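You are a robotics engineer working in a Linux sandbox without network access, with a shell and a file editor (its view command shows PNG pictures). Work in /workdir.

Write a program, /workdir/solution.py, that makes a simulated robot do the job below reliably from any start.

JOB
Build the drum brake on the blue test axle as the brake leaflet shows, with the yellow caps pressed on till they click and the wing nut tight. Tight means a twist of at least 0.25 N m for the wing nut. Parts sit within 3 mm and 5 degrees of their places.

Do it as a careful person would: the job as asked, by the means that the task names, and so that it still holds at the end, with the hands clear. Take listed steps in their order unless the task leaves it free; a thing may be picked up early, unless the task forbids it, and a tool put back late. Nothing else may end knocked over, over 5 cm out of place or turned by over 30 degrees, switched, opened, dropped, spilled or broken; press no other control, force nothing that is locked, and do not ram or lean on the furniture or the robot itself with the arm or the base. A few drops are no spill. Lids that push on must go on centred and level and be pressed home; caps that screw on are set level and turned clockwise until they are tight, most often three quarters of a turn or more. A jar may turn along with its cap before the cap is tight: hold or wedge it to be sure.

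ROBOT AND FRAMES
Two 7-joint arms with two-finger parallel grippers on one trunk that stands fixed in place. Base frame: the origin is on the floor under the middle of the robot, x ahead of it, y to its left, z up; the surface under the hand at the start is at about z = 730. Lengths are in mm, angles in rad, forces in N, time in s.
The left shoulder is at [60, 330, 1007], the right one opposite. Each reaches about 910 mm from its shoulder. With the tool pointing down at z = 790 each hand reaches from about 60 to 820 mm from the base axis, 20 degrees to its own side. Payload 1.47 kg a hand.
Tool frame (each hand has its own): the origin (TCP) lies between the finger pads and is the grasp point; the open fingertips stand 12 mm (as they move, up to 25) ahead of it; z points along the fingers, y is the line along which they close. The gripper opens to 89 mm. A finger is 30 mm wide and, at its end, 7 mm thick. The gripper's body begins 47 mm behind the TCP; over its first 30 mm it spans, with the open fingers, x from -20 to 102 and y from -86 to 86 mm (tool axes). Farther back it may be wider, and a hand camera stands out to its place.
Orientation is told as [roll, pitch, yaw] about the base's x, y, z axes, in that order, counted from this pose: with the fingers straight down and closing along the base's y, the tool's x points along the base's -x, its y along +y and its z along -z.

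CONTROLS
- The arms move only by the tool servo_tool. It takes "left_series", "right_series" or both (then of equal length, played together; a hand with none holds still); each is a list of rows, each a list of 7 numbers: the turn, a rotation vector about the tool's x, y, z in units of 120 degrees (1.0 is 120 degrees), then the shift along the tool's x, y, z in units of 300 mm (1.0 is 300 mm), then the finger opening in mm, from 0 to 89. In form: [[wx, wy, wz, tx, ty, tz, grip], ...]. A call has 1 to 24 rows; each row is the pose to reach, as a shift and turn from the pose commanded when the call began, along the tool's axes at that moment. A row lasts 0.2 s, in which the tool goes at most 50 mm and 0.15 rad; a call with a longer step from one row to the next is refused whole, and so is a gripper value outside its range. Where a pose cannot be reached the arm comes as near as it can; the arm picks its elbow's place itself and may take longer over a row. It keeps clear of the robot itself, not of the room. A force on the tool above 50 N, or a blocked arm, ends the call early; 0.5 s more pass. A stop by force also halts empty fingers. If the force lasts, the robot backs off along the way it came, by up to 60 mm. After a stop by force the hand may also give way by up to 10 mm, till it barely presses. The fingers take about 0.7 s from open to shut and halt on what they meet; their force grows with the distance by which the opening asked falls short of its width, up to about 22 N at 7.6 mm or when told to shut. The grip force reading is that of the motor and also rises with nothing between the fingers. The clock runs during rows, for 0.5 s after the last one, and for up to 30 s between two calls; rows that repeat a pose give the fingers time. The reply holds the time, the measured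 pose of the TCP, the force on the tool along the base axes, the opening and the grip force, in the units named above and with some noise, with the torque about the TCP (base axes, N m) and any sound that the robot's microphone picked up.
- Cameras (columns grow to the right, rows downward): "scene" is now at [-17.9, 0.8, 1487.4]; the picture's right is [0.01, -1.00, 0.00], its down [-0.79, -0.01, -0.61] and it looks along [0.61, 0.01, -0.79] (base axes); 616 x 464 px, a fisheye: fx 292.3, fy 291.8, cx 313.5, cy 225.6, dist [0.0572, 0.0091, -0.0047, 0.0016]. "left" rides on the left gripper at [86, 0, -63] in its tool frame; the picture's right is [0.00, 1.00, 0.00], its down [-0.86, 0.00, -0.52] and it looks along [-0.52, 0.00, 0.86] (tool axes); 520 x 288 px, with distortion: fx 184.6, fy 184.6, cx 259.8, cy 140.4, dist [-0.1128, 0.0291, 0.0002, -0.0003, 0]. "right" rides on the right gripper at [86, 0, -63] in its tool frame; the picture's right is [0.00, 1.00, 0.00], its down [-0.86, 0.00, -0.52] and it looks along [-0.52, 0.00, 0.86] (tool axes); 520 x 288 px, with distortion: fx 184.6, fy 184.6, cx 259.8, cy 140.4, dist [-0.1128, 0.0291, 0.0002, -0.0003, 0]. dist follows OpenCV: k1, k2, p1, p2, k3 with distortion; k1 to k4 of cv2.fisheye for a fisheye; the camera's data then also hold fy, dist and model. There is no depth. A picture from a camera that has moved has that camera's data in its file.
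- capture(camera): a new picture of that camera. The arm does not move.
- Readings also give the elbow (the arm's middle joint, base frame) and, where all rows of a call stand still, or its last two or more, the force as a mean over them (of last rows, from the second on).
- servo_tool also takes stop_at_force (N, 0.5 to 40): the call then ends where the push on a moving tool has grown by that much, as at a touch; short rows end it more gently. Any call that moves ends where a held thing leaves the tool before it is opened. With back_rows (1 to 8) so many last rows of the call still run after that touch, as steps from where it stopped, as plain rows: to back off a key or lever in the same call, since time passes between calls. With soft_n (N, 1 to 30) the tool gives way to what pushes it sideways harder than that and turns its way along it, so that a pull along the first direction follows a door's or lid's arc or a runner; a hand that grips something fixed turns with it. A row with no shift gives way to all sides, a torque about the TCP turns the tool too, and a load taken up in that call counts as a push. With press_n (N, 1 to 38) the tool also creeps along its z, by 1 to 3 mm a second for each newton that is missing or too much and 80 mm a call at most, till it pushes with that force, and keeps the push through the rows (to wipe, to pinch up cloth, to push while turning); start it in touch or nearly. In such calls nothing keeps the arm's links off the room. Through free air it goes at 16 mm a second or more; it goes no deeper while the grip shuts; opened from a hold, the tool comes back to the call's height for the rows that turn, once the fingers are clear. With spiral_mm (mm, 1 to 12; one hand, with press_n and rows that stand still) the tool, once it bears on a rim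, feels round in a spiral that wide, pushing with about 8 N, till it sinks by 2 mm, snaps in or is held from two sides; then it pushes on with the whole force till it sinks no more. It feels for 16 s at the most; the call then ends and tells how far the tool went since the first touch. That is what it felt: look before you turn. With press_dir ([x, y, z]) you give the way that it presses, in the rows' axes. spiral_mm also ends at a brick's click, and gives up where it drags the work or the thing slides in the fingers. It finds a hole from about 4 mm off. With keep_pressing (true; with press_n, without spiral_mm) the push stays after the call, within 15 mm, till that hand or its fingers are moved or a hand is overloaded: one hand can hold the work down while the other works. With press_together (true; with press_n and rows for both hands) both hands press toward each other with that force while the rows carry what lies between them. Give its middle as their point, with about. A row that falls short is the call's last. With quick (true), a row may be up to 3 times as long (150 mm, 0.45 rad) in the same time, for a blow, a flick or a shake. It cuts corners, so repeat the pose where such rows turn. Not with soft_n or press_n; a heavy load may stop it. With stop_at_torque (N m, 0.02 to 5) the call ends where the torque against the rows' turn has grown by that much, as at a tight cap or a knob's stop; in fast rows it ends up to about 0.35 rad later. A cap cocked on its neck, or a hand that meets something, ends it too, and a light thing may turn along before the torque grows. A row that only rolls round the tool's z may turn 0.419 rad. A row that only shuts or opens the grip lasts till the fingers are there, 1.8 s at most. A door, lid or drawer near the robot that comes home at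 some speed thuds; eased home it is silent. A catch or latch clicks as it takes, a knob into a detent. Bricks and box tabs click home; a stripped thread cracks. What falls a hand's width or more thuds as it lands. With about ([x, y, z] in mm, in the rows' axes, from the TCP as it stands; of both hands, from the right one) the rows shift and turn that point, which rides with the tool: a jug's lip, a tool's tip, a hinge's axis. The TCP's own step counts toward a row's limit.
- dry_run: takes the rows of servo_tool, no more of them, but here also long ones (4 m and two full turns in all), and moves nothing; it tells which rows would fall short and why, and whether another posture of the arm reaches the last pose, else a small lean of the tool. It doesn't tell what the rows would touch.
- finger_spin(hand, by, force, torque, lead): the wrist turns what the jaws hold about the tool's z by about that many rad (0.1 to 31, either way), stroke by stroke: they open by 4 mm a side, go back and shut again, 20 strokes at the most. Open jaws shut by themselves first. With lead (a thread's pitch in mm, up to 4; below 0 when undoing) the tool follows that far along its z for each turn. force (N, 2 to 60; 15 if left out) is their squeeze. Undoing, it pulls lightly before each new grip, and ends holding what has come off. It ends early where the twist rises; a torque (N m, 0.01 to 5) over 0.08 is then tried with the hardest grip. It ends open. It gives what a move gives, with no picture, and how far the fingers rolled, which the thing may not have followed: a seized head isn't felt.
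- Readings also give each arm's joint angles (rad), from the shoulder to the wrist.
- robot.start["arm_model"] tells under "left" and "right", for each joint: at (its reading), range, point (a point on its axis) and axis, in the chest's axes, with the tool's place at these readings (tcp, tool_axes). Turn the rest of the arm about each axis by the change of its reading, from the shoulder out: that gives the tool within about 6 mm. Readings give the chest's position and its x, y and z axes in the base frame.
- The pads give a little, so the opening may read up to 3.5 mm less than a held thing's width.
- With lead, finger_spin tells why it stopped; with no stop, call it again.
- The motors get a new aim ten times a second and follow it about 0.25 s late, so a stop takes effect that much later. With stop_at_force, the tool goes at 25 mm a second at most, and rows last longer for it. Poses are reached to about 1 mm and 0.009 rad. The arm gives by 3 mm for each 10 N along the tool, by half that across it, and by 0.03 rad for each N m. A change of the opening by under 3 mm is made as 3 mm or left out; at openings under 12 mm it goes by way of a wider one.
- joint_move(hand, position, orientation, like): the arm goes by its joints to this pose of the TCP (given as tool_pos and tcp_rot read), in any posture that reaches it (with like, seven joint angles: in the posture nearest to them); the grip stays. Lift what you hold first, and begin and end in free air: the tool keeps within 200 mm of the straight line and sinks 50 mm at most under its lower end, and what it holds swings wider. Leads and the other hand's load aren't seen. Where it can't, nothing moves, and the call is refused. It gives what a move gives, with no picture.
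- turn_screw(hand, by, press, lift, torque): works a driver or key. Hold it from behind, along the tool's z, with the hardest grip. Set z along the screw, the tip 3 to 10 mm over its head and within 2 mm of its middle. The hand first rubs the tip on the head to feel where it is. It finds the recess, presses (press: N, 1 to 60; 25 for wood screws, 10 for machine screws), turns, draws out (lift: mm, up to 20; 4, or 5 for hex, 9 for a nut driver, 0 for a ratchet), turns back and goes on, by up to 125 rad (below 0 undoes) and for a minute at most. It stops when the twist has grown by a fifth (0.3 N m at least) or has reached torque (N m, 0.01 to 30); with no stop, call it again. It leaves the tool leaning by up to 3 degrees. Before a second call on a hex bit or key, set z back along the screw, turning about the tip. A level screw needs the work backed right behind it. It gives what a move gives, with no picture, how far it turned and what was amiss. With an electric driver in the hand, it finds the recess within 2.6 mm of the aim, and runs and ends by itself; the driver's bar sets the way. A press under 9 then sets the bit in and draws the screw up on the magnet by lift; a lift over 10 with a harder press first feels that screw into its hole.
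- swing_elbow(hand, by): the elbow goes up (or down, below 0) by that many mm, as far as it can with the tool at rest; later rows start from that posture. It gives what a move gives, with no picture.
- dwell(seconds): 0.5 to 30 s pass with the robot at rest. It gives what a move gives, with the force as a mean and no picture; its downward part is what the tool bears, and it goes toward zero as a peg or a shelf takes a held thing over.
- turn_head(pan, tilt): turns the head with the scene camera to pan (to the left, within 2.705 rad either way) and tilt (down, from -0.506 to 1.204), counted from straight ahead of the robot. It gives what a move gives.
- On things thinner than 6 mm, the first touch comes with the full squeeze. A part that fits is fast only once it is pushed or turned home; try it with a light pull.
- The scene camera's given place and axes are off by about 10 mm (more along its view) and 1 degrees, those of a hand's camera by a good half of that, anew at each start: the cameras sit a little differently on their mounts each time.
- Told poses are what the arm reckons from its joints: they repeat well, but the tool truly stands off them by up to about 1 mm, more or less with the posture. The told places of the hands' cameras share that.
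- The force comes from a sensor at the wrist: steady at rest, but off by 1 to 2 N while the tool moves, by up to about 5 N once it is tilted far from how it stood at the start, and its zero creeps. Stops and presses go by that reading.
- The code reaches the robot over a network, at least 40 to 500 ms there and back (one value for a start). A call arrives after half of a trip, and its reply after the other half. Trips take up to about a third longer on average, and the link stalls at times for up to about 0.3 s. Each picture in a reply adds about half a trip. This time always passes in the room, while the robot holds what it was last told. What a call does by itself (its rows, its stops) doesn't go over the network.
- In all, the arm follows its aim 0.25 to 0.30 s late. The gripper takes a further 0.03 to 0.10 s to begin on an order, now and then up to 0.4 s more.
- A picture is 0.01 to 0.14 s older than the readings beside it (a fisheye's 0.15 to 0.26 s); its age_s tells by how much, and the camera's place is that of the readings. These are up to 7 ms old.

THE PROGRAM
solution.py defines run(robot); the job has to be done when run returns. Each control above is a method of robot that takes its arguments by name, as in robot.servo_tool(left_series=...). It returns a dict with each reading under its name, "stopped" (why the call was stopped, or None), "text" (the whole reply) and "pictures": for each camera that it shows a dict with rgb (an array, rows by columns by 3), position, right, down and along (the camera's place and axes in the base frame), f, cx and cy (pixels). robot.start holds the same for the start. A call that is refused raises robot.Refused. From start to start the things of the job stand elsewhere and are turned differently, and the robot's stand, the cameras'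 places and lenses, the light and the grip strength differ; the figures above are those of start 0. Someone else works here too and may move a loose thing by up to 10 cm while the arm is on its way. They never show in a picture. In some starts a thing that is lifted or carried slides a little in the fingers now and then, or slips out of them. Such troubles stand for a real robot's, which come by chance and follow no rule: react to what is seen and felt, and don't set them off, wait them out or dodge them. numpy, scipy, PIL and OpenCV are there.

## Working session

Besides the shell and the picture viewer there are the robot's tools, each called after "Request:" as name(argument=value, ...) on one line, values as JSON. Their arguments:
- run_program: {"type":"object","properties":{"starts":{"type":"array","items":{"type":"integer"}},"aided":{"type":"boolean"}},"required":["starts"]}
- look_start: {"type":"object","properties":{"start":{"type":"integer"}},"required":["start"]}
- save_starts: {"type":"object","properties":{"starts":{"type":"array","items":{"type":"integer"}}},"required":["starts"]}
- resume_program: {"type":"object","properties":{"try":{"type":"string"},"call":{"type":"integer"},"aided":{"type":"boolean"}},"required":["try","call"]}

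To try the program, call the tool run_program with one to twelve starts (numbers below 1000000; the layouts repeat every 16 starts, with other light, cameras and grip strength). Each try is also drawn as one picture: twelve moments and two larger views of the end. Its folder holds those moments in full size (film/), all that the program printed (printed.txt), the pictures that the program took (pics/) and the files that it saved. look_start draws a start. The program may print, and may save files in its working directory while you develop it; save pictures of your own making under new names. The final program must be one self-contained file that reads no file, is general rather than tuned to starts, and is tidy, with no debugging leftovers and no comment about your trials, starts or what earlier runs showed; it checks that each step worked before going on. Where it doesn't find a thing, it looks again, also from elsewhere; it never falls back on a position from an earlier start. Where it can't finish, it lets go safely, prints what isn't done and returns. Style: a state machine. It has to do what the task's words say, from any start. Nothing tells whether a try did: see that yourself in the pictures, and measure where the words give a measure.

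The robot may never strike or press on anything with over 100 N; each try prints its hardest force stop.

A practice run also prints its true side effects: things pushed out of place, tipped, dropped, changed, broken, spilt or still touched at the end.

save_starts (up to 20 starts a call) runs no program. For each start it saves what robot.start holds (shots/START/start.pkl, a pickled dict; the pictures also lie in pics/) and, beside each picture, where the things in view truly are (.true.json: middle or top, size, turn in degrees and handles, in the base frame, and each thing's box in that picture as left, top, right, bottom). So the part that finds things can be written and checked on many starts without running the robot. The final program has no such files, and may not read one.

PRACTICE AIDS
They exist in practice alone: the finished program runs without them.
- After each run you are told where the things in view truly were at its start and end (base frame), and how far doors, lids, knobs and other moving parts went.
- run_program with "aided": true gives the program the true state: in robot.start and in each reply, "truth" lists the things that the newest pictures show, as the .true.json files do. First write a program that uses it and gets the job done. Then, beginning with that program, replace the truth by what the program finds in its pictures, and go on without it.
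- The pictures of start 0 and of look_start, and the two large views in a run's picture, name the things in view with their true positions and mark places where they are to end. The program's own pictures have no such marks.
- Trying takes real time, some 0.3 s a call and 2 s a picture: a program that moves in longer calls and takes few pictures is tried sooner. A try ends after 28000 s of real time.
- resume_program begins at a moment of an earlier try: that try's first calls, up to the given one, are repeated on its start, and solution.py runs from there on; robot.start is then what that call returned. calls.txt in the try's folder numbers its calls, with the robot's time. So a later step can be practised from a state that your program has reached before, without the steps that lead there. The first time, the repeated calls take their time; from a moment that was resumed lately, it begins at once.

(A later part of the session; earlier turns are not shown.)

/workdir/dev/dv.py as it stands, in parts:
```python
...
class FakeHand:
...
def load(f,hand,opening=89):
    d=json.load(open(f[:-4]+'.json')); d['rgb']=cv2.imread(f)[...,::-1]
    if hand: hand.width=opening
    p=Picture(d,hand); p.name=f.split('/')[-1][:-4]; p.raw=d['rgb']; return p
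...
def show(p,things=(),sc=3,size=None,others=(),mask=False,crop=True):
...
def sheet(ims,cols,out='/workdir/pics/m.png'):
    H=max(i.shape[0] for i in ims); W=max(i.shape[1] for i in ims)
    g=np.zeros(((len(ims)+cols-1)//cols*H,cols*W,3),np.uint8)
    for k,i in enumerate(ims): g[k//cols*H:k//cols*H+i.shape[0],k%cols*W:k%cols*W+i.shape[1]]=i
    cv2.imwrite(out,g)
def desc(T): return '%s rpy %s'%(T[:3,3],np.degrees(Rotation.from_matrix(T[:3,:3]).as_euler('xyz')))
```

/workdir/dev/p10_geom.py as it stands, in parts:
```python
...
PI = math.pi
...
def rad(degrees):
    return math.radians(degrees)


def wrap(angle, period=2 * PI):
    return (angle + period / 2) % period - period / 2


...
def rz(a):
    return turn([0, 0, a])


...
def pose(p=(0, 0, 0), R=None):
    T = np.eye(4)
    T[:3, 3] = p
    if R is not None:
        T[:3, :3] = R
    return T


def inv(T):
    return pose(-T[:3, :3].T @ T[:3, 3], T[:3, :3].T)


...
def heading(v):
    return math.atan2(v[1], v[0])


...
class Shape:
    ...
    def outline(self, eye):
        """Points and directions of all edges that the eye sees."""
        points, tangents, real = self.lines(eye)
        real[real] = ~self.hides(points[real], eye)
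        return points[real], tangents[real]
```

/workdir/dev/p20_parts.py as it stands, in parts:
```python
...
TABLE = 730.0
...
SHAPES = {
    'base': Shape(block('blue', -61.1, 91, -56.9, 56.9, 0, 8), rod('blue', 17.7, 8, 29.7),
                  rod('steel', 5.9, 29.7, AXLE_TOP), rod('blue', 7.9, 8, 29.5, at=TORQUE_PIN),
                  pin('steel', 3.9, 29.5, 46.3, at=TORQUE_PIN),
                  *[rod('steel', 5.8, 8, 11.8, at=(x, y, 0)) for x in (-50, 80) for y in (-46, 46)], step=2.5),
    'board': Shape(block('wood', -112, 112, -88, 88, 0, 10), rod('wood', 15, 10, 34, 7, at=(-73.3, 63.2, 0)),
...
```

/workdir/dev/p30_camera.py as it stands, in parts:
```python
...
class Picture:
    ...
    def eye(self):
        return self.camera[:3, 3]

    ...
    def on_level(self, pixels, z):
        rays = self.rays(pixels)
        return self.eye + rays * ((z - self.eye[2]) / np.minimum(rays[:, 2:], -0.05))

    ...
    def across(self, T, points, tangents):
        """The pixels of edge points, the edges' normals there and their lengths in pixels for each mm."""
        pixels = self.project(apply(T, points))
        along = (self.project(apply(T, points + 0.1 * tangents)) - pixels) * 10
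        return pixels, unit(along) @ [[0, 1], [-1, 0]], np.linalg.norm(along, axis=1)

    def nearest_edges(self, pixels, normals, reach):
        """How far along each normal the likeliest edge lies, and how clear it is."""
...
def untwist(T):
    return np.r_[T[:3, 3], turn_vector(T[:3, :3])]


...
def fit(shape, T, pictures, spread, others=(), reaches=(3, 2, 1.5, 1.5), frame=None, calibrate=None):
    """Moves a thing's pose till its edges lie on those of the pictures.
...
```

```bash
cd /workdir/dev; cat p30_camera.py p50_hand.py
```

```text
# ---------------------------------------------------------------------------
# The gripper, as boxes in the tool's frame.
# ---------------------------------------------------------------------------

LENS = pose([86, 0, -63], Rotation.from_matrix([[0, -0.8556, -0.5177], [1, 0, 0], [0, -0.5177, 0.8556]]).as_matrix())
WIDE = 89.0


def fingertip(opening):
    """How far the fingertips stand ahead of the TCP."""
    return math.sqrt(55 ** 2 - (opening / 2 - 9) ** 2) - 29.9


def finger_boxes(opening):
    tip, pad = fingertip(opening), opening / 2
    layers = ((15, 0, 6.5, 0, 8), (16, 0, 13.3, 8, 41), (16, 0, 20, 41, 48), (16, 0, 27, 48, 55), (18, -5, 41, 55, 75))
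    return np.array([[(-x, min(side * (pad + y0), side * (pad + y1)), tip - z1),
                      (x, max(side * (pad + y0), side * (pad + y1)), tip - z0)]
                     for x, y0, y1, z0, z1 in layers for side in (-1, 1)])


BODY_BOXES = np.array([[(-24, -52, -110), (30, 52, -46.5)], [(30, -24, -110), (104, 24, -62)],
                       [(-50, -55, -300), (70, 55, -110)]], float)


def box_corners(boxes):
    return np.stack([boxes[:, [i, j, k], [0, 1, 2]] for i in (0, 1) for j in (0, 1) for k in (0, 1)], 1)


# ---------------------------------------------------------------------------
# Pictures and model fitting.
# ---------------------------------------------------------------------------

class Picture:
    def __init__(self, data, hand=None):
        self.hand = hand
        self.opening = hand.width if hand else None
        self.told = pose(data['position'], Rotation.from_matrix(
            np.column_stack([data['right'], data['down'], data['along']])).as_matrix())
        self.focal = np.array([data['f'], data.get('fy', data['f'])], float)
        self.centre = np.array([data['cx'], data['cy']], float)
        self.dist = np.array(data['dist'], float)
        self.rgb = cv2.GaussianBlur(np.asarray(data['rgb'], np.float32), (0, 0), 0.6)
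        self.size = np.array(self.rgb.shape[1::-1])

    @property
    def camera(self):
        return self.told @ self.hand.mount if self.hand else self.told

    @property
    def eye(self):
        return self.camera[:3, 3]

    @property
    def tool(self):
        return self.told @ inv(LENS)

    def pixels(self, local):
        """Where points given in the axes of a hand's camera show."""
        k1, k2, p1, p2, _ = self.dist
        depth = np.maximum(local[..., 2], 1.0)
        x, y = local[..., 0] / depth, local[..., 1] / depth
        r2 = np.minimum(x * x + y * y, 6.0)
        gain = 1 + k1 * r2 + k2 * r2 * r2
        return self.centre + self.focal * np.stack([x * gain + 2 * p1 * x * y + p2 * (r2 + 2 * x * x),
                                                    y * gain + 2 * p2 * x * y + p1 * (r2 + 2 * y * y)], -1)

    def project(self, points):
        return self.pixels(apply(inv(self.camera), points))

    def rays(self, pixels):
        plain = ((np.asarray(pixels, float) - self.centre) / self.focal).reshape(-1, 1, 2)
        if self.hand:
            flat = cv2.undistortPointsIter(plain, np.eye(3), self.dist, None, None, (cv2.TERM_CRITERIA_COUNT, 30, 0))
        else:
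            flat = cv2.fisheye.undistortPoints(plain, np.eye(3), self.dist)
        return unit(np.c_[flat[:, 0], np.ones(len(flat))] @ self.camera[:3, :3].T)

    def on_level(self, pixels, z):
        rays = self.rays(pixels)
        return self.eye + rays * ((z - self.eye[2]) / np.minimum(rays[:, 2:], -0.05))

    @cached_property
    def unmasked(self):
        """The pixels that the hand's own fingers leave free."""
        mask = np.zeros(self.rgb.shape[:2], np.uint8)
        mask[2:-2, 2:-2] = 1
        for corners in box_corners(finger_boxes(self.opening) + [[-0.5], [0.5]]):
            outline = self.project(apply(self.tool, corners))
            cv2.fillConvexPoly(mask, cv2.convexHull(np.rint(outline).astype(np.int32)), 0)
        return mask > 0

    def lookup(self, image, pixels):
        cells = np.clip(np.rint(pixels).astype(int), 0, self.size - 1)
        return image[cells[..., 1], cells[..., 0]]

    def sees(self, pixels):
        return self.lookup(self.unmasked, pixels)

    def hidden(self, points, things):
        hidden = np.zeros(len(points), bool)
        for shape, T in things:
            back = inv(T)
            hidden[~hidden] = shape.hides(apply(back, points[~hidden]), apply(back, self.eye))
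        return hidden

    def outline(self, shape, T, others=()):
        """The edges of a thing that show in this picture: points and directions in its own frame."""
        points, tangents = shape.outline(apply(inv(T), self.eye))
        world = apply(T, points)
        shown = self.sees(self.project(world))
        shown[shown] = ~self.hidden(world[shown], others)
        return points[shown], tangents[shown]

    def across(self, T, points, tangents):
        """The pixels of edge points, the edges' normals there and their lengths in pixels for each mm."""
        pixels = self.project(apply(T, points))
        along = (self.project(apply(T, points + 0.1 * tangents)) - pixels) * 10
        return pixels, unit(along) @ [[0, 1], [-1, 0]], np.linalg.norm(along, axis=1)

    def nearest_edges(self, pixels, normals, reach):
        """How far along each normal the likeliest edge lies, and how clear it is."""
        steps = np.arange(-reach - 1, reach + 1.01, 0.25)
        line = pixels[:, None] + steps[:, None] * normals[:, None]
        side = (normals @ [[0, 1], [-1, 0]])[:, None]
        profile = sum(cv2.remap(self.rgb, (line + k * side).astype(np.float32), None, cv2.INTER_LINEAR,
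                                borderMode=cv2.BORDER_REPLICATE) for k in (-1, 0, 1)) / 3
        slope = np.linalg.norm(profile[:, 4:] - profile[:, :-4], axis=2)
        before, here, after, steps = slope[:, :-2], slope[:, 1:-1], slope[:, 2:], steps[3:-3]
        merit = np.where((here >= before) & (here > after), here / (here + 8) * np.exp(-2 * (steps / reach) ** 2), 0)
        best = np.arange(len(pixels)), merit.argmax(1)
        a, b, c = before[best], here[best], after[best]
        offset = steps[best[1]] + 0.25 * np.clip(0.5 * (a - c) / np.minimum(a - 2 * b + c, -1e-6), -1, 1)
        return offset, np.where(merit[best] > 0, b * b / (b * b + 36), 0)


def twist(vector):
    return pose(vector[:3], turn(vector[3:]))


def untwist(T):
    return np.r_[T[:3, 3], turn_vector(T[:3, :3])]


MOUNT_SPREAD = np.array([6, 6, 12, 0.015, 0.015, 0.015])
EDGE_WEIGHT = 1.0


def fit(shape, T, pictures, spread, others=(), reaches=(3, 2, 1.5, 1.5), frame=None, calibrate=None):
    """Moves a thing's pose till its edges lie on those of the pictures.

    spread tells how far it may shift along and turn about the axes of frame (by default the room's, at the
    thing's middle).  With calibrate, that hand's camera mount is fitted along with it."""
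    frame = pose(apply(T, shape.middle)) if frame is None else frame
    held, change = inv(frame) @ T, np.eye(4)
    stiffness = 1 / np.r_[spread, MOUNT_SPREAD] ** 2
    free = 12 if calibrate else 6
    for step, reach in enumerate(reaches):
        pivot = frame @ change
        T = pivot @ held
        if step % 2 == 0:
            outlines = [picture.outline(shape, T, others) for picture in pictures]
        normal = np.diag(stiffness)
        pull = -stiffness * np.r_[untwist(change), untwist(calibrate.mount if calibrate else np.eye(4))]
        for picture, (points, tangents) in zip(pictures, outlines):
            if len(points) < 4:
                continue
            pixels, normals, length = picture.across(T, points, tangents)
            offset, weight = picture.nearest_edges(pixels, normals, reach)
            weight *= EDGE_WEIGHT * np.minimum(1, length * shape.step / 2) / (1 + (2.5 * offset / reach) ** 2)
            local = apply(inv(picture.camera) @ T, points)
            gain = np.column_stack([((picture.pixels(local + 0.01 * axis) - pixels) * normals).sum(1) * 100
                                    for axis in np.eye(3)])
            own = gain @ picture.camera[:3, :3].T @ pivot[:3, :3]
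            slopes = np.hstack([own, np.cross(apply(held, points), own), -gain, -np.cross(local, gain)])
            normal += slopes.T @ (slopes * weight[:, None])
            pull += slopes.T @ (weight * offset)
        move = np.linalg.solve(normal[:free, :free], pull[:free])
        change = change @ twist(move[:6])
        if calibrate:
            calibrate.mount = calibrate.mount @ twist(move[6:])
    return frame @ change @ held


# ---------------------------------------------------------------------------
# One arm with its gripper and camera.
# ---------------------------------------------------------------------------

class Dropped(Exception):
    """The held part has left the fingers."""


class Snag(Exception):
    """A move or a step did not go as planned."""


def lean_of(R):
    """The turn, as a vector, that takes a tool from straight down to where R points it."""
    return unit(np.cross(-UP, R[:, 2])) * math.acos(np.clip(-R[2, 2], -1, 1))


def yaw_of(R):
    return heading(-(turn(-lean_of(R)) @ R)[:, 0])


def rise(T, boxes, points):
    """How far boxes in the frame T must go up to be clear above the table and the points."""
    corners = apply(T, box_corners(boxes)).reshape(-1, 3)
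    low, high = corners.min(0), corners.max(0)
    near = (points[:, 2] > low[2] - 25) & ((points[:, :2] > low[:2]) & (points[:, :2] < high[:2])).all(1)
    local = apply(inv(T), points[near]).astype(np.float32)
    down = np.where(np.abs(T[2, :3]) < 1e-6, 1e-6, -T[2, :3])
    enter, leave = -np.inf, np.inf
    for k in range(3):
        first, last = np.sort(boxes[:, :, k] / down[k], 1).astype(np.float32).T
        start = local[:, k] / np.float32(down[k])
        enter, leave = np.maximum(enter, first[:, None] - start), np.minimum(leave, last[:, None] - start)
    return float(leave[enter < leave].max(initial=max(TABLE - low[2], -25)))


def grown(boxes, margin):
    return boxes + [[-margin], [margin]]


def between(A, B, step, turn_step=0.14):
    """Poses on the straight way from A to B, without A."""
    shift, spin = B[:3, 3] - A[:3, 3], turn_vector(A[:3, :3].T @ B[:3, :3])
    n = max(1, math.ceil(np.linalg.norm(shift) / step), math.ceil(np.linalg.norm(spin) / turn_step))
    return [pose(A[:3, 3] + shift * k / n, A[:3, :3] @ turn(spin * k / n)) for k in range(1, n + 1)]


class Hand:
    FLANGE, WRIST_OFFSET, ARM = 247.0, 76.0, 649.0

    def __init__(self, robot, side):
        self.robot, self.side = robot, side
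        self.sign = 1 if side == 'left' else -1
        self.shoulder = np.array([60.0, 330.0 * self.sign, 1007.0])
        self.home = pose([300, 430 * self.sign, 1020], rz(rad(70 * self.sign)) @ DOWN)
        self.mount = np.eye(4)
        self.load = self.grasp = self.load_width = None
        self.note(robot.start)
        self.aim, self.opening = self.at, min(WIDE, self.width)

    def note(self, reply):
        def reading(name):
            return np.array(reply[f'{self.side}_{name}'], float)

        self.at = pose(reading('tool_pos'), Rotation.from_euler('xyz', reading('tcp_rot')).as_matrix() @ DOWN)
        self.force, self.torque = reading('wrist_force'), reading('ft_torque')
        self.width, self.joints = float(reading('gripper_width')), reading('joint angles')
        self.heard = str(reply.get('heard') or '')

    def look(self):
        return Picture(self.robot.capture(camera=self.side)['pictures'][self.side], self)

    # What the arm can reach.

    def bearing(self, T):
        return heading(T[:3, 3] - self.FLANGE * T[:3, 2] - self.shoulder)

    def wrist_turn(self, T):
        """The last joint's angle: it ends at 0 and at a full turn, where the camera faces the elbow."""
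        return (yaw_of(T[:3, :3]) - self.bearing(T)) % (2 * PI)

    def present_turn(self):
        joint = PI + self.sign * self.joints[6]
        return joint + wrap(self.wrist_turn(self.aim) - joint)

    def slack(self, T):
        """How many mm the arm has to spare at a pose; below 0 where it cannot take it."""
        arm = T[:3, 3] - self.FLANGE * T[:3, 2] - self.shoulder
        along = arm @ T[:3, 2]
        stretch = math.hypot(np.linalg.norm(arm - along * T[:3, 2]) - self.WRIST_OFFSET, along)
        fold = math.atan2(np.linalg.norm(np.cross(arm, T[:3, 2])), along)
        return min(self.ARM - 8 - stretch, stretch - 190, arm[0] - 60, 200 * (rad(155) - abs(self.wrist_turn(T) - PI)),
                   200 * (rad(140) - fold), 200 * (fold - rad(25)))

    # Moves.

    def rows(self, poses):
        steps = [inv(self.aim) @ T for T in poses]
        return {self.side + '_series': [[*map(float, turn_vector(step[:3, :3]) / rad(120)), *map(float, step[:3, 3] / 300),
                                         float(self.opening)] for step in steps]}

    def play(self, poses, **options):
        """Goes through the poses; tells whether a stop that was asked for ended it."""
        for first in range(0, len(poses), 24):
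            chunk = poses[first:first + 24]
            reply = self.robot.servo_tool(**self.rows(chunk), **options)
            self.note(reply)
            stopped = reply['stopped'] or ''
            self.aim = self.at if stopped else chunk[-1]
            if self.load and ('left the tool' in stopped or self.width < self.load_width / 2):
                raise Dropped
            if stopped and 'asked' not in stopped:
                raise Snag(stopped)
            if stopped:
                return True
        return False

    def move(self, T, step=40.0, rest=0, **options):
        return self.play(between(self.aim, T, step) + [T] * rest, **options)

    def move_by(self, shift, step=40.0, **options):
        return self.move(shifted(self.aim, shift), step, **options)

    def settle(self, T, step=15.0):
        """Goes to a pose in free air and corrects what is left over."""
        self.move(T, step, rest=2)
        for _ in range(3):
            error, skew = self.at[:3, 3] - T[:3, 3], turn_vector(self.at[:3, :3] @ T[:3, :3].T)
            if np.linalg.norm(error[:2]) < 0.3 and abs(error[2]) < 0.6 and np.abs(skew).max() < 0.009:
                break
            if np.linalg.norm(error) > 15 or np.linalg.norm(skew) > 0.1:
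                self.aim = self.at
                raise Snag('the arm fell short')
            self.aim = pose(T[:3, 3] + np.where(np.abs(error) > 1.5, 1, 0.7) * error,
                            turn(np.where(np.abs(skew) > 0.009, skew, 0)) @ T[:3, :3])
            self.move(T, step, rest=2)

    def set_fingers(self, opening):
        self.opening = opening
        self.play([self.aim] * 3)

    def boxes(self):
        boxes = [finger_boxes(self.width), BODY_BOXES]
        if self.load:
            points = apply(self.grasp, self.load.shape.skin[0])
            boxes.append([(points.min(0), points.max(0))])
        else:
            boxes.append(finger_boxes(self.opening))
        return np.vstack(boxes)

    def route(self, goal, obstacles):
        """Poses that lead up, over the obstacles and down to the goal, with the wrist turning the way it can."""
        start = self.aim
        ends = [np.r_[T[:3, 3], lean_of(T[:3, :3]), self.bearing(T) + wrist]
                for T, wrist in ((start, self.present_turn()), (goal, self.wrist_turn(goal)))]
        way = ends[1] - ends[0]
        step, margin = (28.0, 9.0) if self.load else (42.0, 14.0)
        n = max(1, math.ceil(np.linalg.norm(way[:3]) / step), math.ceil(np.linalg.norm(way[3:]) / 0.13))
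        poses = [pose(v[:3], turn(v[3:6]) @ rz(v[6]) @ DOWN) for v in np.linspace(*ends, n + 1)]
        boxes = grown(self.boxes(), margin)
        floor = ndimage.maximum_filter1d([T[2, 3] + rise(T, boxes, obstacles) for T in poses], 3)
        heights = np.maximum([T[2, 3] for T in poses], floor)
        heights = (heights - step * np.abs(np.subtract.outer(range(n + 1), range(n + 1)))).max(1)
        over = [shifted(T, UP * (z - T[2, 3])) for T, z in zip(poses, heights)]
        path = between(start, over[0], step / 2) + [over[0]] if heights[0] > start[2, 3] + 1 else []
        for A, B in zip(over, over[1:]):
            path += between(A, B, 48.0, 0.148)
        return path + ([over[-1]] + between(over[-1], goal, step / 2) if heights[-1] > goal[2, 3] + 1 else [])

    def can_follow(self, path):
        picks = sorted({*np.linspace(0, len(path) - 1, 12).astype(int)})
        return 'short' not in self.robot.dry_run(**self.rows([path[k] for k in picks]))['text']

    def travel(self, goal, obstacles, opening=None):
        if opening is not None and opening != self.opening:
            self.opening = opening
        path = self.route(goal, obstacles)
        if not self.can_follow(path):
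            raise Snag('out of reach')
        self.play(path + [goal] * 2)
        if np.linalg.norm(self.at[:3, 3] - goal[:3, 3]) > 12:
            self.aim = self.at
            raise Snag('the arm fell short')
```

```bash
cd /workdir/dev; cat x_survey.py dv.py
```

```text
np.set_printoptions(precision=2,suppress=True,linewidth=200)
SIGHT = unit(LENS[:3, :3] @ [0, -0.18, 1])
NONE = np.zeros((0,3))

def blue_patches(picture):
    r, g, b = np.moveaxis(picture.rgb, 2, 0)
    mask = cv2.morphologyEx(((b > 1.3 * r + 4) & (b > 1.06 * g)).astype(np.uint8), cv2.MORPH_CLOSE, np.ones((3, 3)))
    found = []
    for contour in cv2.findContours(mask, cv2.RETR_EXTERNAL, cv2.CHAIN_APPROX_NONE)[0]:
        if cv2.contourArea(contour) > 60:
            points = picture.on_level(contour[:, 0], TABLE + 8)
            middle, sides, angle = cv2.minAreaRect(points[:, :2].astype(np.float32))
            misfit = abs(math.log(max(sides) / 152)) + abs(math.log((min(sides) + 1) / 114))
            if misfit < 1.0 and 150 < middle[0] < 900 and abs(middle[1]) < 700:
                found.append((misfit, pose([*middle, TABLE], rz(rad(angle + 90 * (sides[1] > sides[0])))), contour))
    return [entry[1:] for entry in sorted(found, key=lambda entry: entry[0])]

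def viewpoint(target, distance, yaw, pitch):
    R = rz(yaw) @ ry(pitch) @ DOWN
    return pose(target - R @ (LENS[:3, 3] + distance * SIGHT), R)

def run(robot):
    import pickle
    L,R=Hand(robot,'left'),Hand(robot,'right')
    log=[]
    def snap(h,tag):
        d=robot.capture(camera=h.side)['pictures'][h.side]; log.append((tag,h.side,h.width,d)); return Picture(d,h)
    for h in (L,R): h.travel(h.home,NONE)
    d=robot.capture(camera='scene')['pictures']['scene']; log.append(('scene',None,None,d))
    c=blue_patches(Picture(d))[0][0]; print(c[:3,3])
    target=c[:3,3]+[0,0,35]
    for h in (L,R):
        b=heading(target-h.shoulder)
        for tau,pitch,dist in ((40,-15,200),(90,10,180),(135,25,190),(180,30,180),(250,0,190),(310,15,170))[::h.sign]:
            for extra in (0,10,20,30,-10,-20,-30,-40):
                T=viewpoint(target,dist,b+rad(tau),rad(pitch+extra))
                if h.slack(T)>0: break
            else: print('none',h.side,tau); continue
            try: h.travel(T,apply(c,[[x,y,112] for x in(-15,15) for y in(-5,5)])); snap(h,'calib')
            except Snag as e: print(h.side,tau,pitch+extra,e,h.slack(T),robot.dry_run(**h.rows([T]))['text'])
        pts=[(-170,-1),(20,-1),(20,1),(-170,1),(190,1),(190,-1)]
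        for x,k in [(-150,0),(-150,1),(20,1),(20,0),(180,0),(180,1)]:
            tg=np.array([c[0,3]+x,c[1,3]+h.sign*(90+190*k),TABLE+10]); best=None
            for yaw in range(0,360,15):
                for pitch in (20,5,35):
                    T=viewpoint(tg,250,rad(yaw),rad(pitch))
                    cost=abs(h.wrist_turn(T)-h.present_turn())+abs(pitch-20)/10+2*abs(math.sin(rad(yaw)))
                    if h.slack(T)>5 and (best is None or cost<best[0]): best=cost,T
            if best is None: print('none',h.side,x,k); continue
            try: h.travel(best[1],apply(c,[[x,y,112] for x in(-15,15) for y in(-5,5)])); snap(h,'survey')
            except Snag as e: print(h.side,x,k,e,h.slack(best[1]),robot.dry_run(**h.rows([best[1]]))['text'])
        h.travel(h.home,NONE)
    pickle.dump(log,open('log.pkl','wb'))
# development helpers on top of the real modules
import json,glob,sys,os,time
sys.path.insert(0,'/workdir/dev')
_src=''.join(open(f).read() for f in sorted(glob.glob('/workdir/dev/p[0-9][0-9]_*.py')))
exec(compile(_src,'sol','exec'))
np.set_printoptions(precision=2,suppress=True,linewidth=200)
class FakeHand:
    def __init__(s,side='right',mount=None): s.side=side; s.mount=np.eye(4) if mount is None else np.array(mount); s.width=89
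def load(f,hand,opening=89):
    d=json.load(open(f[:-4]+'.json')); d['rgb']=cv2.imread(f)[...,::-1]
    if hand: hand.width=opening
    p=Picture(d,hand); p.name=f.split('/')[-1][:-4]; p.raw=d['rgb']; return p
def pics(run,hand,*ns,opening=89): return [load(glob.glob(f'/workdir/runs/{run}*/pics/{n:03d}_*.png')[0],hand,opening) for n in ns]
def show(p,things=(),sc=3,size=None,others=(),mask=False,crop=True):
    uvs=[p.project(apply(T,p.outline(s,T,others)[0])) for s,T in things]; al=np.vstack(uvs) if uvs else np.zeros((0,2))
    lo,hi=np.array([0,0]),p.size
    if crop and len(al): lo=np.clip(al.min(0)-12,0,p.size-20).astype(int); hi=np.clip(al.max(0)+12,lo+10,p.size).astype(int)
    if size: sc=min(size[0]/(hi[0]-lo[0]),size[1]/(hi[1]-lo[1]))
    im=(255*(p.raw[...,::-1]/255)**0.8).astype(np.uint8)
    if mask: im[~p.unmasked]=im[~p.unmasked]//2+np.array([90,0,90],np.uint8)
    im=cv2.resize(im[lo[1]:hi[1],lo[0]:hi[0]],None,fx=sc,fy=sc,interpolation=cv2.INTER_CUBIC)
    for uv,c in zip(uvs,[(0,255,0),(255,255,0),(255,0,255),(0,128,255)]*9):
        for u in (uv-lo+0.5)*sc-0.5: cv2.circle(im,(int(u[0]*16),int(u[1]*16)),int(min(13,6*sc)),c,-1,cv2.LINE_AA,4)
    cv2.putText(im,p.name,(4,14),0,0.45,(255,255,255),1); return im
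def sheet(ims,cols,out='/workdir/pics/m.png'):
    H=max(i.shape[0] for i in ims); W=max(i.shape[1] for i in ims)
    g=np.zeros(((len(ims)+cols-1)//cols*H,cols*W,3),np.uint8)
    for k,i in enumerate(ims): g[k//cols*H:k//cols*H+i.shape[0],k%cols*W:k%cols*W+i.shape[1]]=i
    cv2.imwrite(out,g)
def desc(T): return '%s rpy %s'%(T[:3,3],np.degrees(Rotation.from_matrix(T[:3,:3]).as_euler('xyz')))
```

```bash
cd /workdir; cat runs/019_start17/printed.txt runs/019_start20/printed.txt; ls -la runs/019_start17/log.pkl; ls runs/019_start17/pics | tr '\n' ' '; cat dev/mont.py; cd dev; python3 - <<'E'
import pickle
log=pickle.load(open('/workdir/runs/019_start17/log.pkl','rb'))
for t,s,w,d in log: print(t,s,w,[round(x) for x in d['position']],[round(x,2) for x in d['along']])
print({k:v for k,v in log[1][3].items() if k!='rgb'})
E
```

```text
[423.99 -12.27 730.  ]
right -150 1 out of reach 30.400356328159745 right hand would fall short: row 1 (row 1: the arm would meet the robot's body; short by 21.0 mm and 0.192 rad; another posture of the arm reaches the last pose)
[594.49 -23.69 730.  ]
-rw-r--r-- 1 agent agent 11202766 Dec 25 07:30 runs/019_start17/log.pkl
000_left.json 000_left.png 000_right.json 000_right.png 000_scene.json 000_scene.png 006_scene.json 006_scene.png 009_left.json 009_left.png 013_left.json 013_left.png 016_left.json 016_left.png 020_left.json 020_left.png 023_left.json 023_left.png 027_left.json 027_left.png 030_left.json 030_left.png 034_left.json 034_left.png 037_left.json 037_left.png 041_left.json 041_left.png 044_left.json 044_left.png 047_left.json 047_left.png 054_right.json 054_right.png 057_right.json 057_right.png 061_right.json 061_right.png 064_right.json 064_right.png 068_right.json 068_right.png 071_right.json 071_right.png 075_right.json 075_right.png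 080_right.json 080_right.png 084_right.json 084_right.png 087_right.json 087_right.png 090_right.json 090_right.png import sys, cv2, numpy as np
out=sys.argv[1]; cols=int(sys.argv[2]); sc=float(sys.argv[3]); fs=sys.argv[4:]
ims=[]
for f in fs:
    im=cv2.imread(f); im=cv2.resize(im,None,fx=sc,fy=sc,interpolation=cv2.INTER_CUBIC if sc>1 else cv2.INTER_AREA)
    cv2.putText(im,f.split('/')[-1][:-4],(4,14),0,0.45,(0,255,0),1)
    ims.append(im)
H=max(i.shape[0] for i in ims); W=max(i.shape[1] for i in ims)
rows=(len(ims)+cols-1)//cols
g=np.zeros((rows*H,cols*W,3),np.uint8)
for k,i in enumerate(ims): g[k//cols*H:k//cols*H+i.shape[0],k%cols*W:k%cols*W+i.shape[1]]=i
cv2.imwrite(out,g)
scene None None [-26, 32, 1486] [np.float64(0.55), np.float64(0.23), np.float64(-0.8)]
calib left 88.8 [306, -8, 925] [np.float64(0.72), np.float64(-0.04), np.float64(-0.69)]
calib left 88.8 [400, -39, 941] [np.float64(0.25), np.float64(0.26), np.float64(-0.93)]
calib left 88.8 [423, 0, 953] [np.float64(-0.0), np.float64(0.11), np.float64(-0.99)]
calib left 88.8 [404, 7, 941] [np.float64(-0.02), np.float64(0.01), np.float64(-1.0)]
calib left 88.8 [485, 18, 941] [np.float64(-0.46), np.float64(-0.23), np.float64(-0.86)]
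calib left 88.8 [425, 5, 933] [np.float64(-0.01), np.float64(-0.28), np.float64(-0.96)]
survey left 88.8 [278, 76, 988] [np.float64(-0.19), np.float64(0.0), np.float64(-0.98)]
survey left 88.8 [276, 270, 989] [np.float64(-0.09), np.float64(-0.16), np.float64(-0.98)]
survey left 88.8 [448, 267, 989] [np.float64(-0.19), np.float64(0.01), np.float64(-0.98)]
survey left 88.8 [448, 76, 989] [np.float64(-0.19), np.float64(0.0), np.float64(-0.98)]
survey left 88.8 [608, 77, 989] [np.float64(-0.19), np.float64(0.0), np.float64(-0.98)]
survey left 88.8 [608, 267, 989] [np.float64(-0.19), np.float64(-0.0), np.float64(-0.98)]
calib right 88.8 [406, -10, 933] [np.float64(0.27), np.float64(-0.04), np.float64(-0.96)]
calib right 88.8 [399, 50, 942] [np.float64(0.19), np.float64(-0.48), np.float64(-0.86)]
calib right 88.8 [403, -32, 943] [np.float64(-0.02), np.float64(-0.02), np.float64(-1.0)]
calib right 88.8 [410, -13, 954] [np.float64(-0.11), np.float64(0.01), np.float64(-0.99)]
calib right 88.8 [446, -39, 942] [np.float64(-0.24), np.float64(0.27), np.float64(-0.93)]
calib right 88.8 [405, -129, 927] [np.float64(0.11), np.float64(0.71), np.float64(-0.7)]
survey right 88.8 [277, -103, 990] [np.float64(-0.19), np.float64(-0.0), np.float64(-0.98)]
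survey right 88.8 [447, -293, 990] [np.float64(-0.19), np.float64(-0.0), np.float64(-0.98)]
survey right 88.8 [447, -103, 990] [np.float64(-0.19), np.float64(-0.0), np.float64(-0.98)]
survey right 88.8 [608, -102, 990] [np.float64(-0.19), np.float64(0.0), np.float64(-0.98)]
survey right 88.8 [607, -293, 990] [np.float64(-0.19), np.float64(-0.0), np.float64(-0.98)]
{'position': array([306. ,  -7.7, 925.2]), 'right': array([0.0549, 0.9985, 0.0037]), 'down': array([ 0.6925, -0.0407,  0.7203]), 'along': array([ 0.7193, -0.037 , -0.6937]), 'f': 184.6, 'cx': 259.8, 'cy': 140.4, 'fy': 184.6, 'dist': array([-0.1128,  0.0291,  0.0002, -0.0003,  0.    ]), 'model': 'radial', 'age_s': 0.131}
```

```bash
cd /workdir; cat shots/1/pics/*scene.true.json | python3 -c "
import json,sys
d=json.load(sys.stdin)
for t in (d if isinstance(d,list) else d.get('things',d)): print(t)
" | cut -c1-260
```

```text
{'name': 'backing plate', 'centre': [285.0, 145.0, 749.0], 'size': [154.0, 131.0, 38.0], 'yaw': -176.0, 'tilt': 0, 'foot_top_z': [730.0, 768.0], 'box': [213, 242, 261, 296]}
{'name': 'brake cam', 'centre': [551.0, 111.0, 752.0], 'size': [20.0, 20.0, 44.0], 'yaw': 50.0, 'tilt': 0, 'foot_top_z': [730.0, 774.0], 'box': [238, 177, 246, 190]}
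{'name': 'leading shoe', 'centre': [263.0, -149.0, 741.0], 'size': [52.0, 102.0, 22.0], 'yaw': 96.0, 'tilt': 0, 'foot_top_z': [730.0, 752.0], 'box': [336, 236, 361, 271]}
{'name': 'trailing shoe', 'centre': [271.0, -10.0, 741.0], 'size': [52.0, 102.0, 22.0], 'yaw': 137.0, 'tilt': 0, 'foot_top_z': [730.0, 752.0], 'box': [273, 249, 308, 279]}
{'name': 'return spring', 'centre': [323.0, -319.0, 735.0], 'size': [79.0, 11.0, 10.0], 'yaw': 112.0, 'tilt': 0, 'foot_top_z': [730.0, 740.0], 'box': [387, 219, 409, 235]}
{'name': 'return spring', 'centre': [524.0, -96.0, 735.0], 'size': [79.0, 11.0, 10.0], 'yaw': -32.0, 'tilt': 0, 'foot_top_z': [730.0, 740.0], 'box': [303, 174, 315, 193]}
{'name': 'link plate', 'centre': [467.0, -217.0, 749.0], 'size': [43.0, 17.0, 3.0], 'yaw': -85.0, 'tilt': 0, 'foot_top_z': [748.0, 751.0], 'box': [345, 186, 359, 192]}
{'name': 'axle sleeve', 'centre': [342.0, -228.0, 744.0], 'size': [22.0, 22.0, 28.0], 'yaw': -160.0, 'tilt': 0, 'foot_top_z': [730.0, 758.0], 'box': [361, 218, 372, 229]}
{'name': 'brake drum', 'centre': [458.0, 144.0, 756.0], 'size': [125.0, 125.0, 52.0], 'yaw': 90.0, 'tilt': 0, 'foot_top_z': [730.0, 782.0], 'box': [210, 190, 254, 233]}
{'name': 'axle washer', 'centre': [461.0, -155.0, 749.0], 'size': [30.0, 30.0, 2.0], 'yaw': -85.0, 'tilt': 0, 'foot_top_z': [748.0, 750.0], 'box': [328, 189, 337, 197]}
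{'name': 'pin cap', 'centre': [228.0, -260.0, 736.0], 'size': [15.0, 15.0, 12.0], 'yaw': 130.0, 'tilt': 0, 'foot_top_z': [730.0, 742.0]}
{'name': 'pin cap', 'centre': [512.0, -280.0, 746.0], 'size': [15.0, 15.0, 12.0], 'yaw': -83.0, 'tilt': 0, 'foot_top_z': [740.0, 752.0]}
{'name': 'wing nut', 'centre': [455.0, 0.0, 750.0], 'size': [50.0, 23.0, 25.0], 'yaw': -22.0, 'tilt': 0, 'foot_top_z': [738.0, 763.0]}
{'name': 'brake parts board', 'centre': [469.0, -242.0, 747.0], 'size': [224.0, 176.0, 34.0], 'yaw': -85.0, 'tilt': 0, 'foot_top_z': [730.0, 764.0], 'box': [316, 160, 404, 223]}
{'name': 'brake leaflet', 'centre': [721.0, -72.0, 863.0], 'size': [420.0, 193.0, 265.0], 'yaw': -78.0, 'tilt': 0, 'foot_top_z': [730.0, 995.0], 'box': [206, 55, 360, 179]}
```

```bash
cd /workdir; python3 dev/mont.py pics/m.png 4 0.9 runs/019_start17/pics/0{09,13,16,20,23,27,30,34,37,41,44,47,54,57,61,64,68,71,75,80,84,87,90}_*.png
```

```text
(no output)
```

View /workdir/pics/m.png

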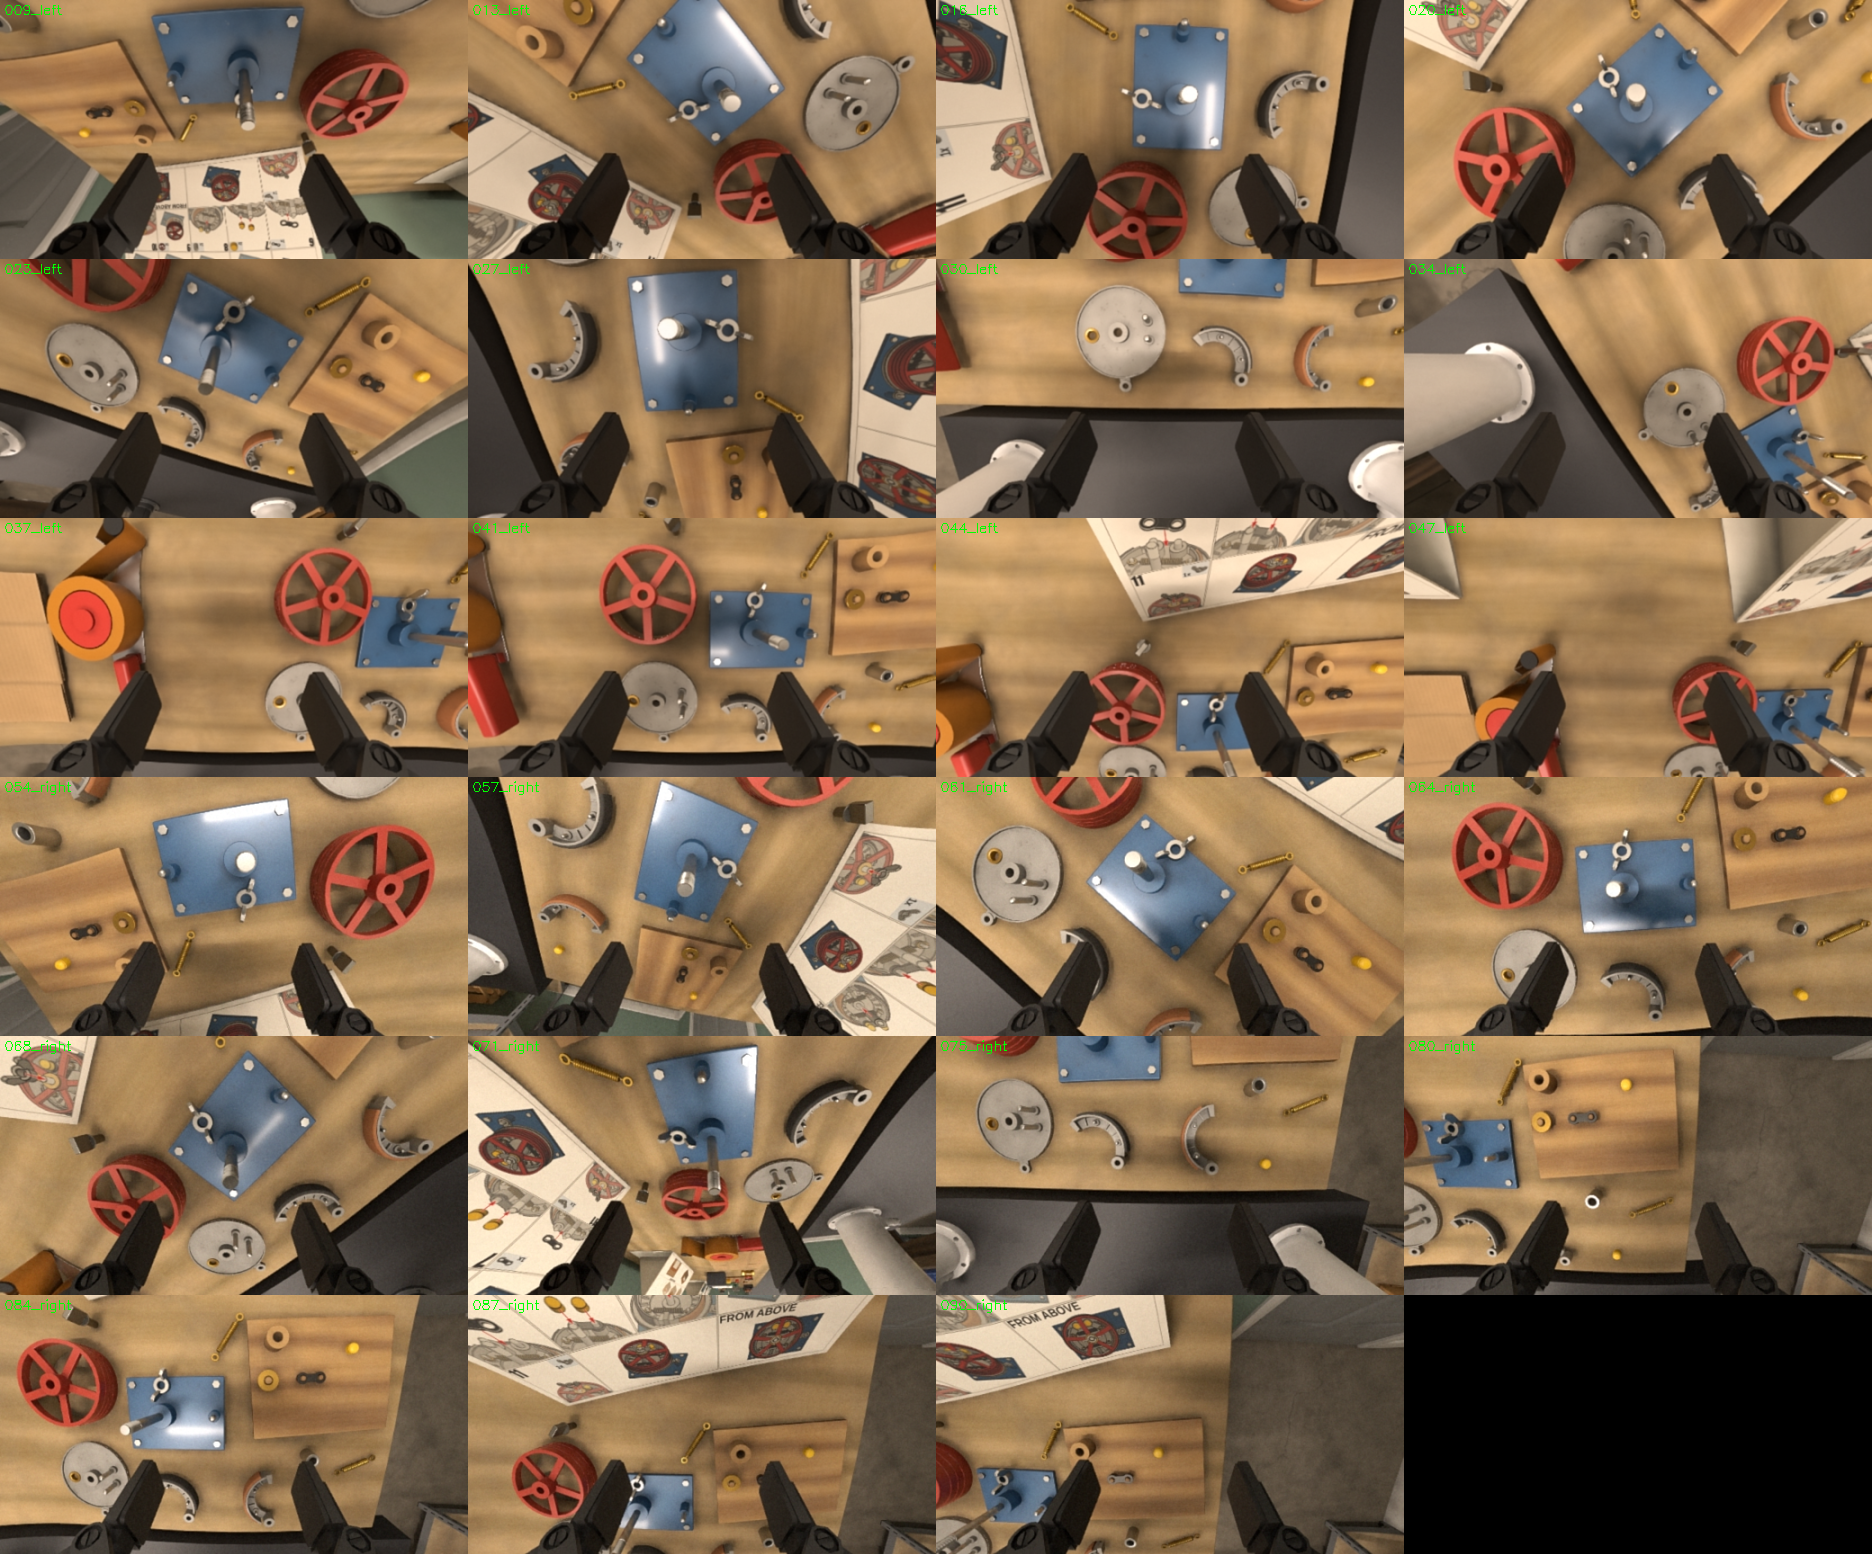

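```bash
cd /workdir/dev; cat > p35_base.py <<'E'


# ---------------------------------------------------------------------------
# Finding the blue base, which also serves to calibrate the hands' cameras.
# ---------------------------------------------------------------------------

FOOT = Shape(SHAPES['base'].solids[0], step=4.0)
LEVEL = np.array([1, 1, 0.3, 0.002, 0.002, 1])


def blue_patches(picture):
    """The blue patches of about the base's size, the best first: pose and outline in the picture."""
    r, g, b = np.moveaxis(picture.rgb, 2, 0)
    mask = cv2.morphologyEx(((b > 1.3 * r + 4) & (b > 1.06 * g)).astype(np.uint8), cv2.MORPH_CLOSE, np.ones((3, 3)))
    found = []
    for contour in cv2.findContours(mask, cv2.RETR_EXTERNAL, cv2.CHAIN_APPROX_NONE)[0]:
        if cv2.contourArea(contour) > 60:
            points = picture.on_level(contour[:, 0], TABLE + 8)
            middle, sides, angle = cv2.minAreaRect(points[:, :2].astype(np.float32))
            misfit = abs(math.log(max(sides) / 152)) + abs(math.log((min(sides) + 1) / 114))
            if misfit < 1.0 and 150 < middle[0] < 900 and abs(middle[1]) < 700:
                found.append((misfit, pose([*middle, TABLE], rz(rad(angle + 90 * (sides[1] > sides[0])))), contour))
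    return [entry[1:] for entry in sorted(found, key=lambda entry: entry[0])]


def edge_match(shape, T, pictures, others=(), reach=1.0):
    """The share of a thing's edges that the pictures bear out, and the length of those in view in pixels."""
    met = total = 0.0
    for picture in pictures:
        points, tangents = picture.outline(shape, T, others)
        if len(points):
            pixels, normals, length = picture.across(T, points, tangents)
            offset, weight = picture.nearest_edges(pixels, normals, reach + 0.5)
            met += (weight * length / (1 + (offset / reach) ** 4)).sum() * shape.step
            total += length.sum() * shape.step
    return met / max(total, 1), total


def calibrate(hand, pictures, near):
    """Fits the base and the hand's camera mount to views from all round; gives the axle's frame or None."""
    hand.mount = np.eye(4)
    guesses, stencils = [], []
    for picture in pictures:
        for T, contour in blue_patches(picture):
            if np.linalg.norm(T[:3, 3] - near) < 70:
                stencil = copy.copy(picture)
                stencil.rgb = cv2.GaussianBlur(cv2.fillConvexPoly(np.zeros_like(picture.rgb), cv2.convexHull(contour),
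                                                                  (200, 200, 200)), (0, 0), 1.0)
                guesses.append(T)
                stencils.append(stencil)
                break
    if len(guesses) < 3:
        return None
    yaws = np.array([heading(T[:, 0]) for T in guesses])
    usual = np.angle(np.exp(2j * yaws).sum()) / 2
    rough = pose(np.median([T[:3, 3] for T in guesses], 0), rz(usual + np.median(wrap(yaws - usual, PI))))
    centring = pose(-FOOT.middle * [1, 1, 0])
    rough = fit(FOOT, rough @ centring, stencils, LEVEL * [20, 20, 1, 1, 1, 0.2], reaches=(25, 18, 12, 8, 5, 3),
                calibrate=hand) @ inv(centring)
    base = SHAPES['base']
    T = max((rough @ pose(R=rz(a)) @ centring for a in (0, PI)),
            key=lambda T: edge_match(base, T, pictures, reach=2.5)[0])
    T = fit(base, T, pictures, LEVEL * [5, 5, 1, 1, 1, 0.05], reaches=(3, 3, 2, 2, 1.5, 1.5, 1.2, 1.2), calibrate=hand)
    return T if edge_match(base, T, pictures)[0] > 0.4 else None
E
sed -i '1i import copy' p10_geom.py
cat >> dv.py <<'E'
import pickle
def loadlog(run):
    log=pickle.load(open(glob.glob(f'/workdir/runs/{run}*/log.pkl')[0],'rb'))
    H={'left':FakeHand('left'),'right':FakeHand('right'),None:None}; out=[]
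    for k,(tag,side,w,d) in enumerate(log):
        h=H[side]
        if h: h.width=w
        p=Picture(d,h); p.name=f'{k}{side[0] if side else "s"}'; p.raw=d['rgb']; p.tag=tag; p.side=side; out.append(p)
    return H,out
E
cat > t3.py <<'E'
from dv import *
for run in sys.argv[1:]:
    H,P=loadlog(run); near=blue_patches(P[0])[0][0][:3,3]; ims=[]
    for side in ('left','right'):
        ps=[p for p in P if p.side==side and p.tag=='calib']; t=time.time()
        T=calibrate(H[side],ps,near)
        m=untwist(H[side].mount)
        print(run,side,desc(T) if T is not None else None,m[:3],np.degrees(m[3:]),'%.1fs'%(time.time()-t),[round(edge_match(SHAPES['base'],T,[p])[0],2) for p in ps])
        ims+=[show(p,[(SHAPES['base'],T)],size=(460,460)) for p in ps]
    sheet(ims,4)
E
python3 t3.py 019_start20 019_start17
```

```text
019_start20 left [609.6    1.16 727.86] rpy [  0.08  -0.06 -89.7 ] [2.88 0.07 3.9 ] [ 0.09 -0.02 -0.4 ] 1.6s [np.float64(0.85), np.float64(0.79), np.float64(0.74), np.float64(0.8), np.float64(0.74), np.float64(0.76)]
019_start20 right [609.49   2.1  729.62] rpy [ -0.09   0.02 -89.99] [ 1.84  2.47 10.35] [0.33 0.24 0.3 ] 1.2s [np.float64(0.77), np.float64(0.72), np.float64(0.76), np.float64(0.73), np.float64(0.72), np.float64(0.79)]Traceback (most recent call last):
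  File "/workdir/dev/t3.py", line 8, in <module>
    print(run,side,desc(T) if T is not None else None,m[:3],np.degrees(m[3:]),'%.1fs'%(time.time()-t),[round(edge_match(SHAPES['base'],T,[p])[0],2) for p in ps])
                                                                                                             ~~~~~~~~~~^^^^^^^^^^^^^^^^^^^^^^
  File "sol", line 556, in edge_match
  File "sol", line 453, in outline
  File "sol", line 60, in inv
TypeError: 'NoneType' object is not subscriptable
```

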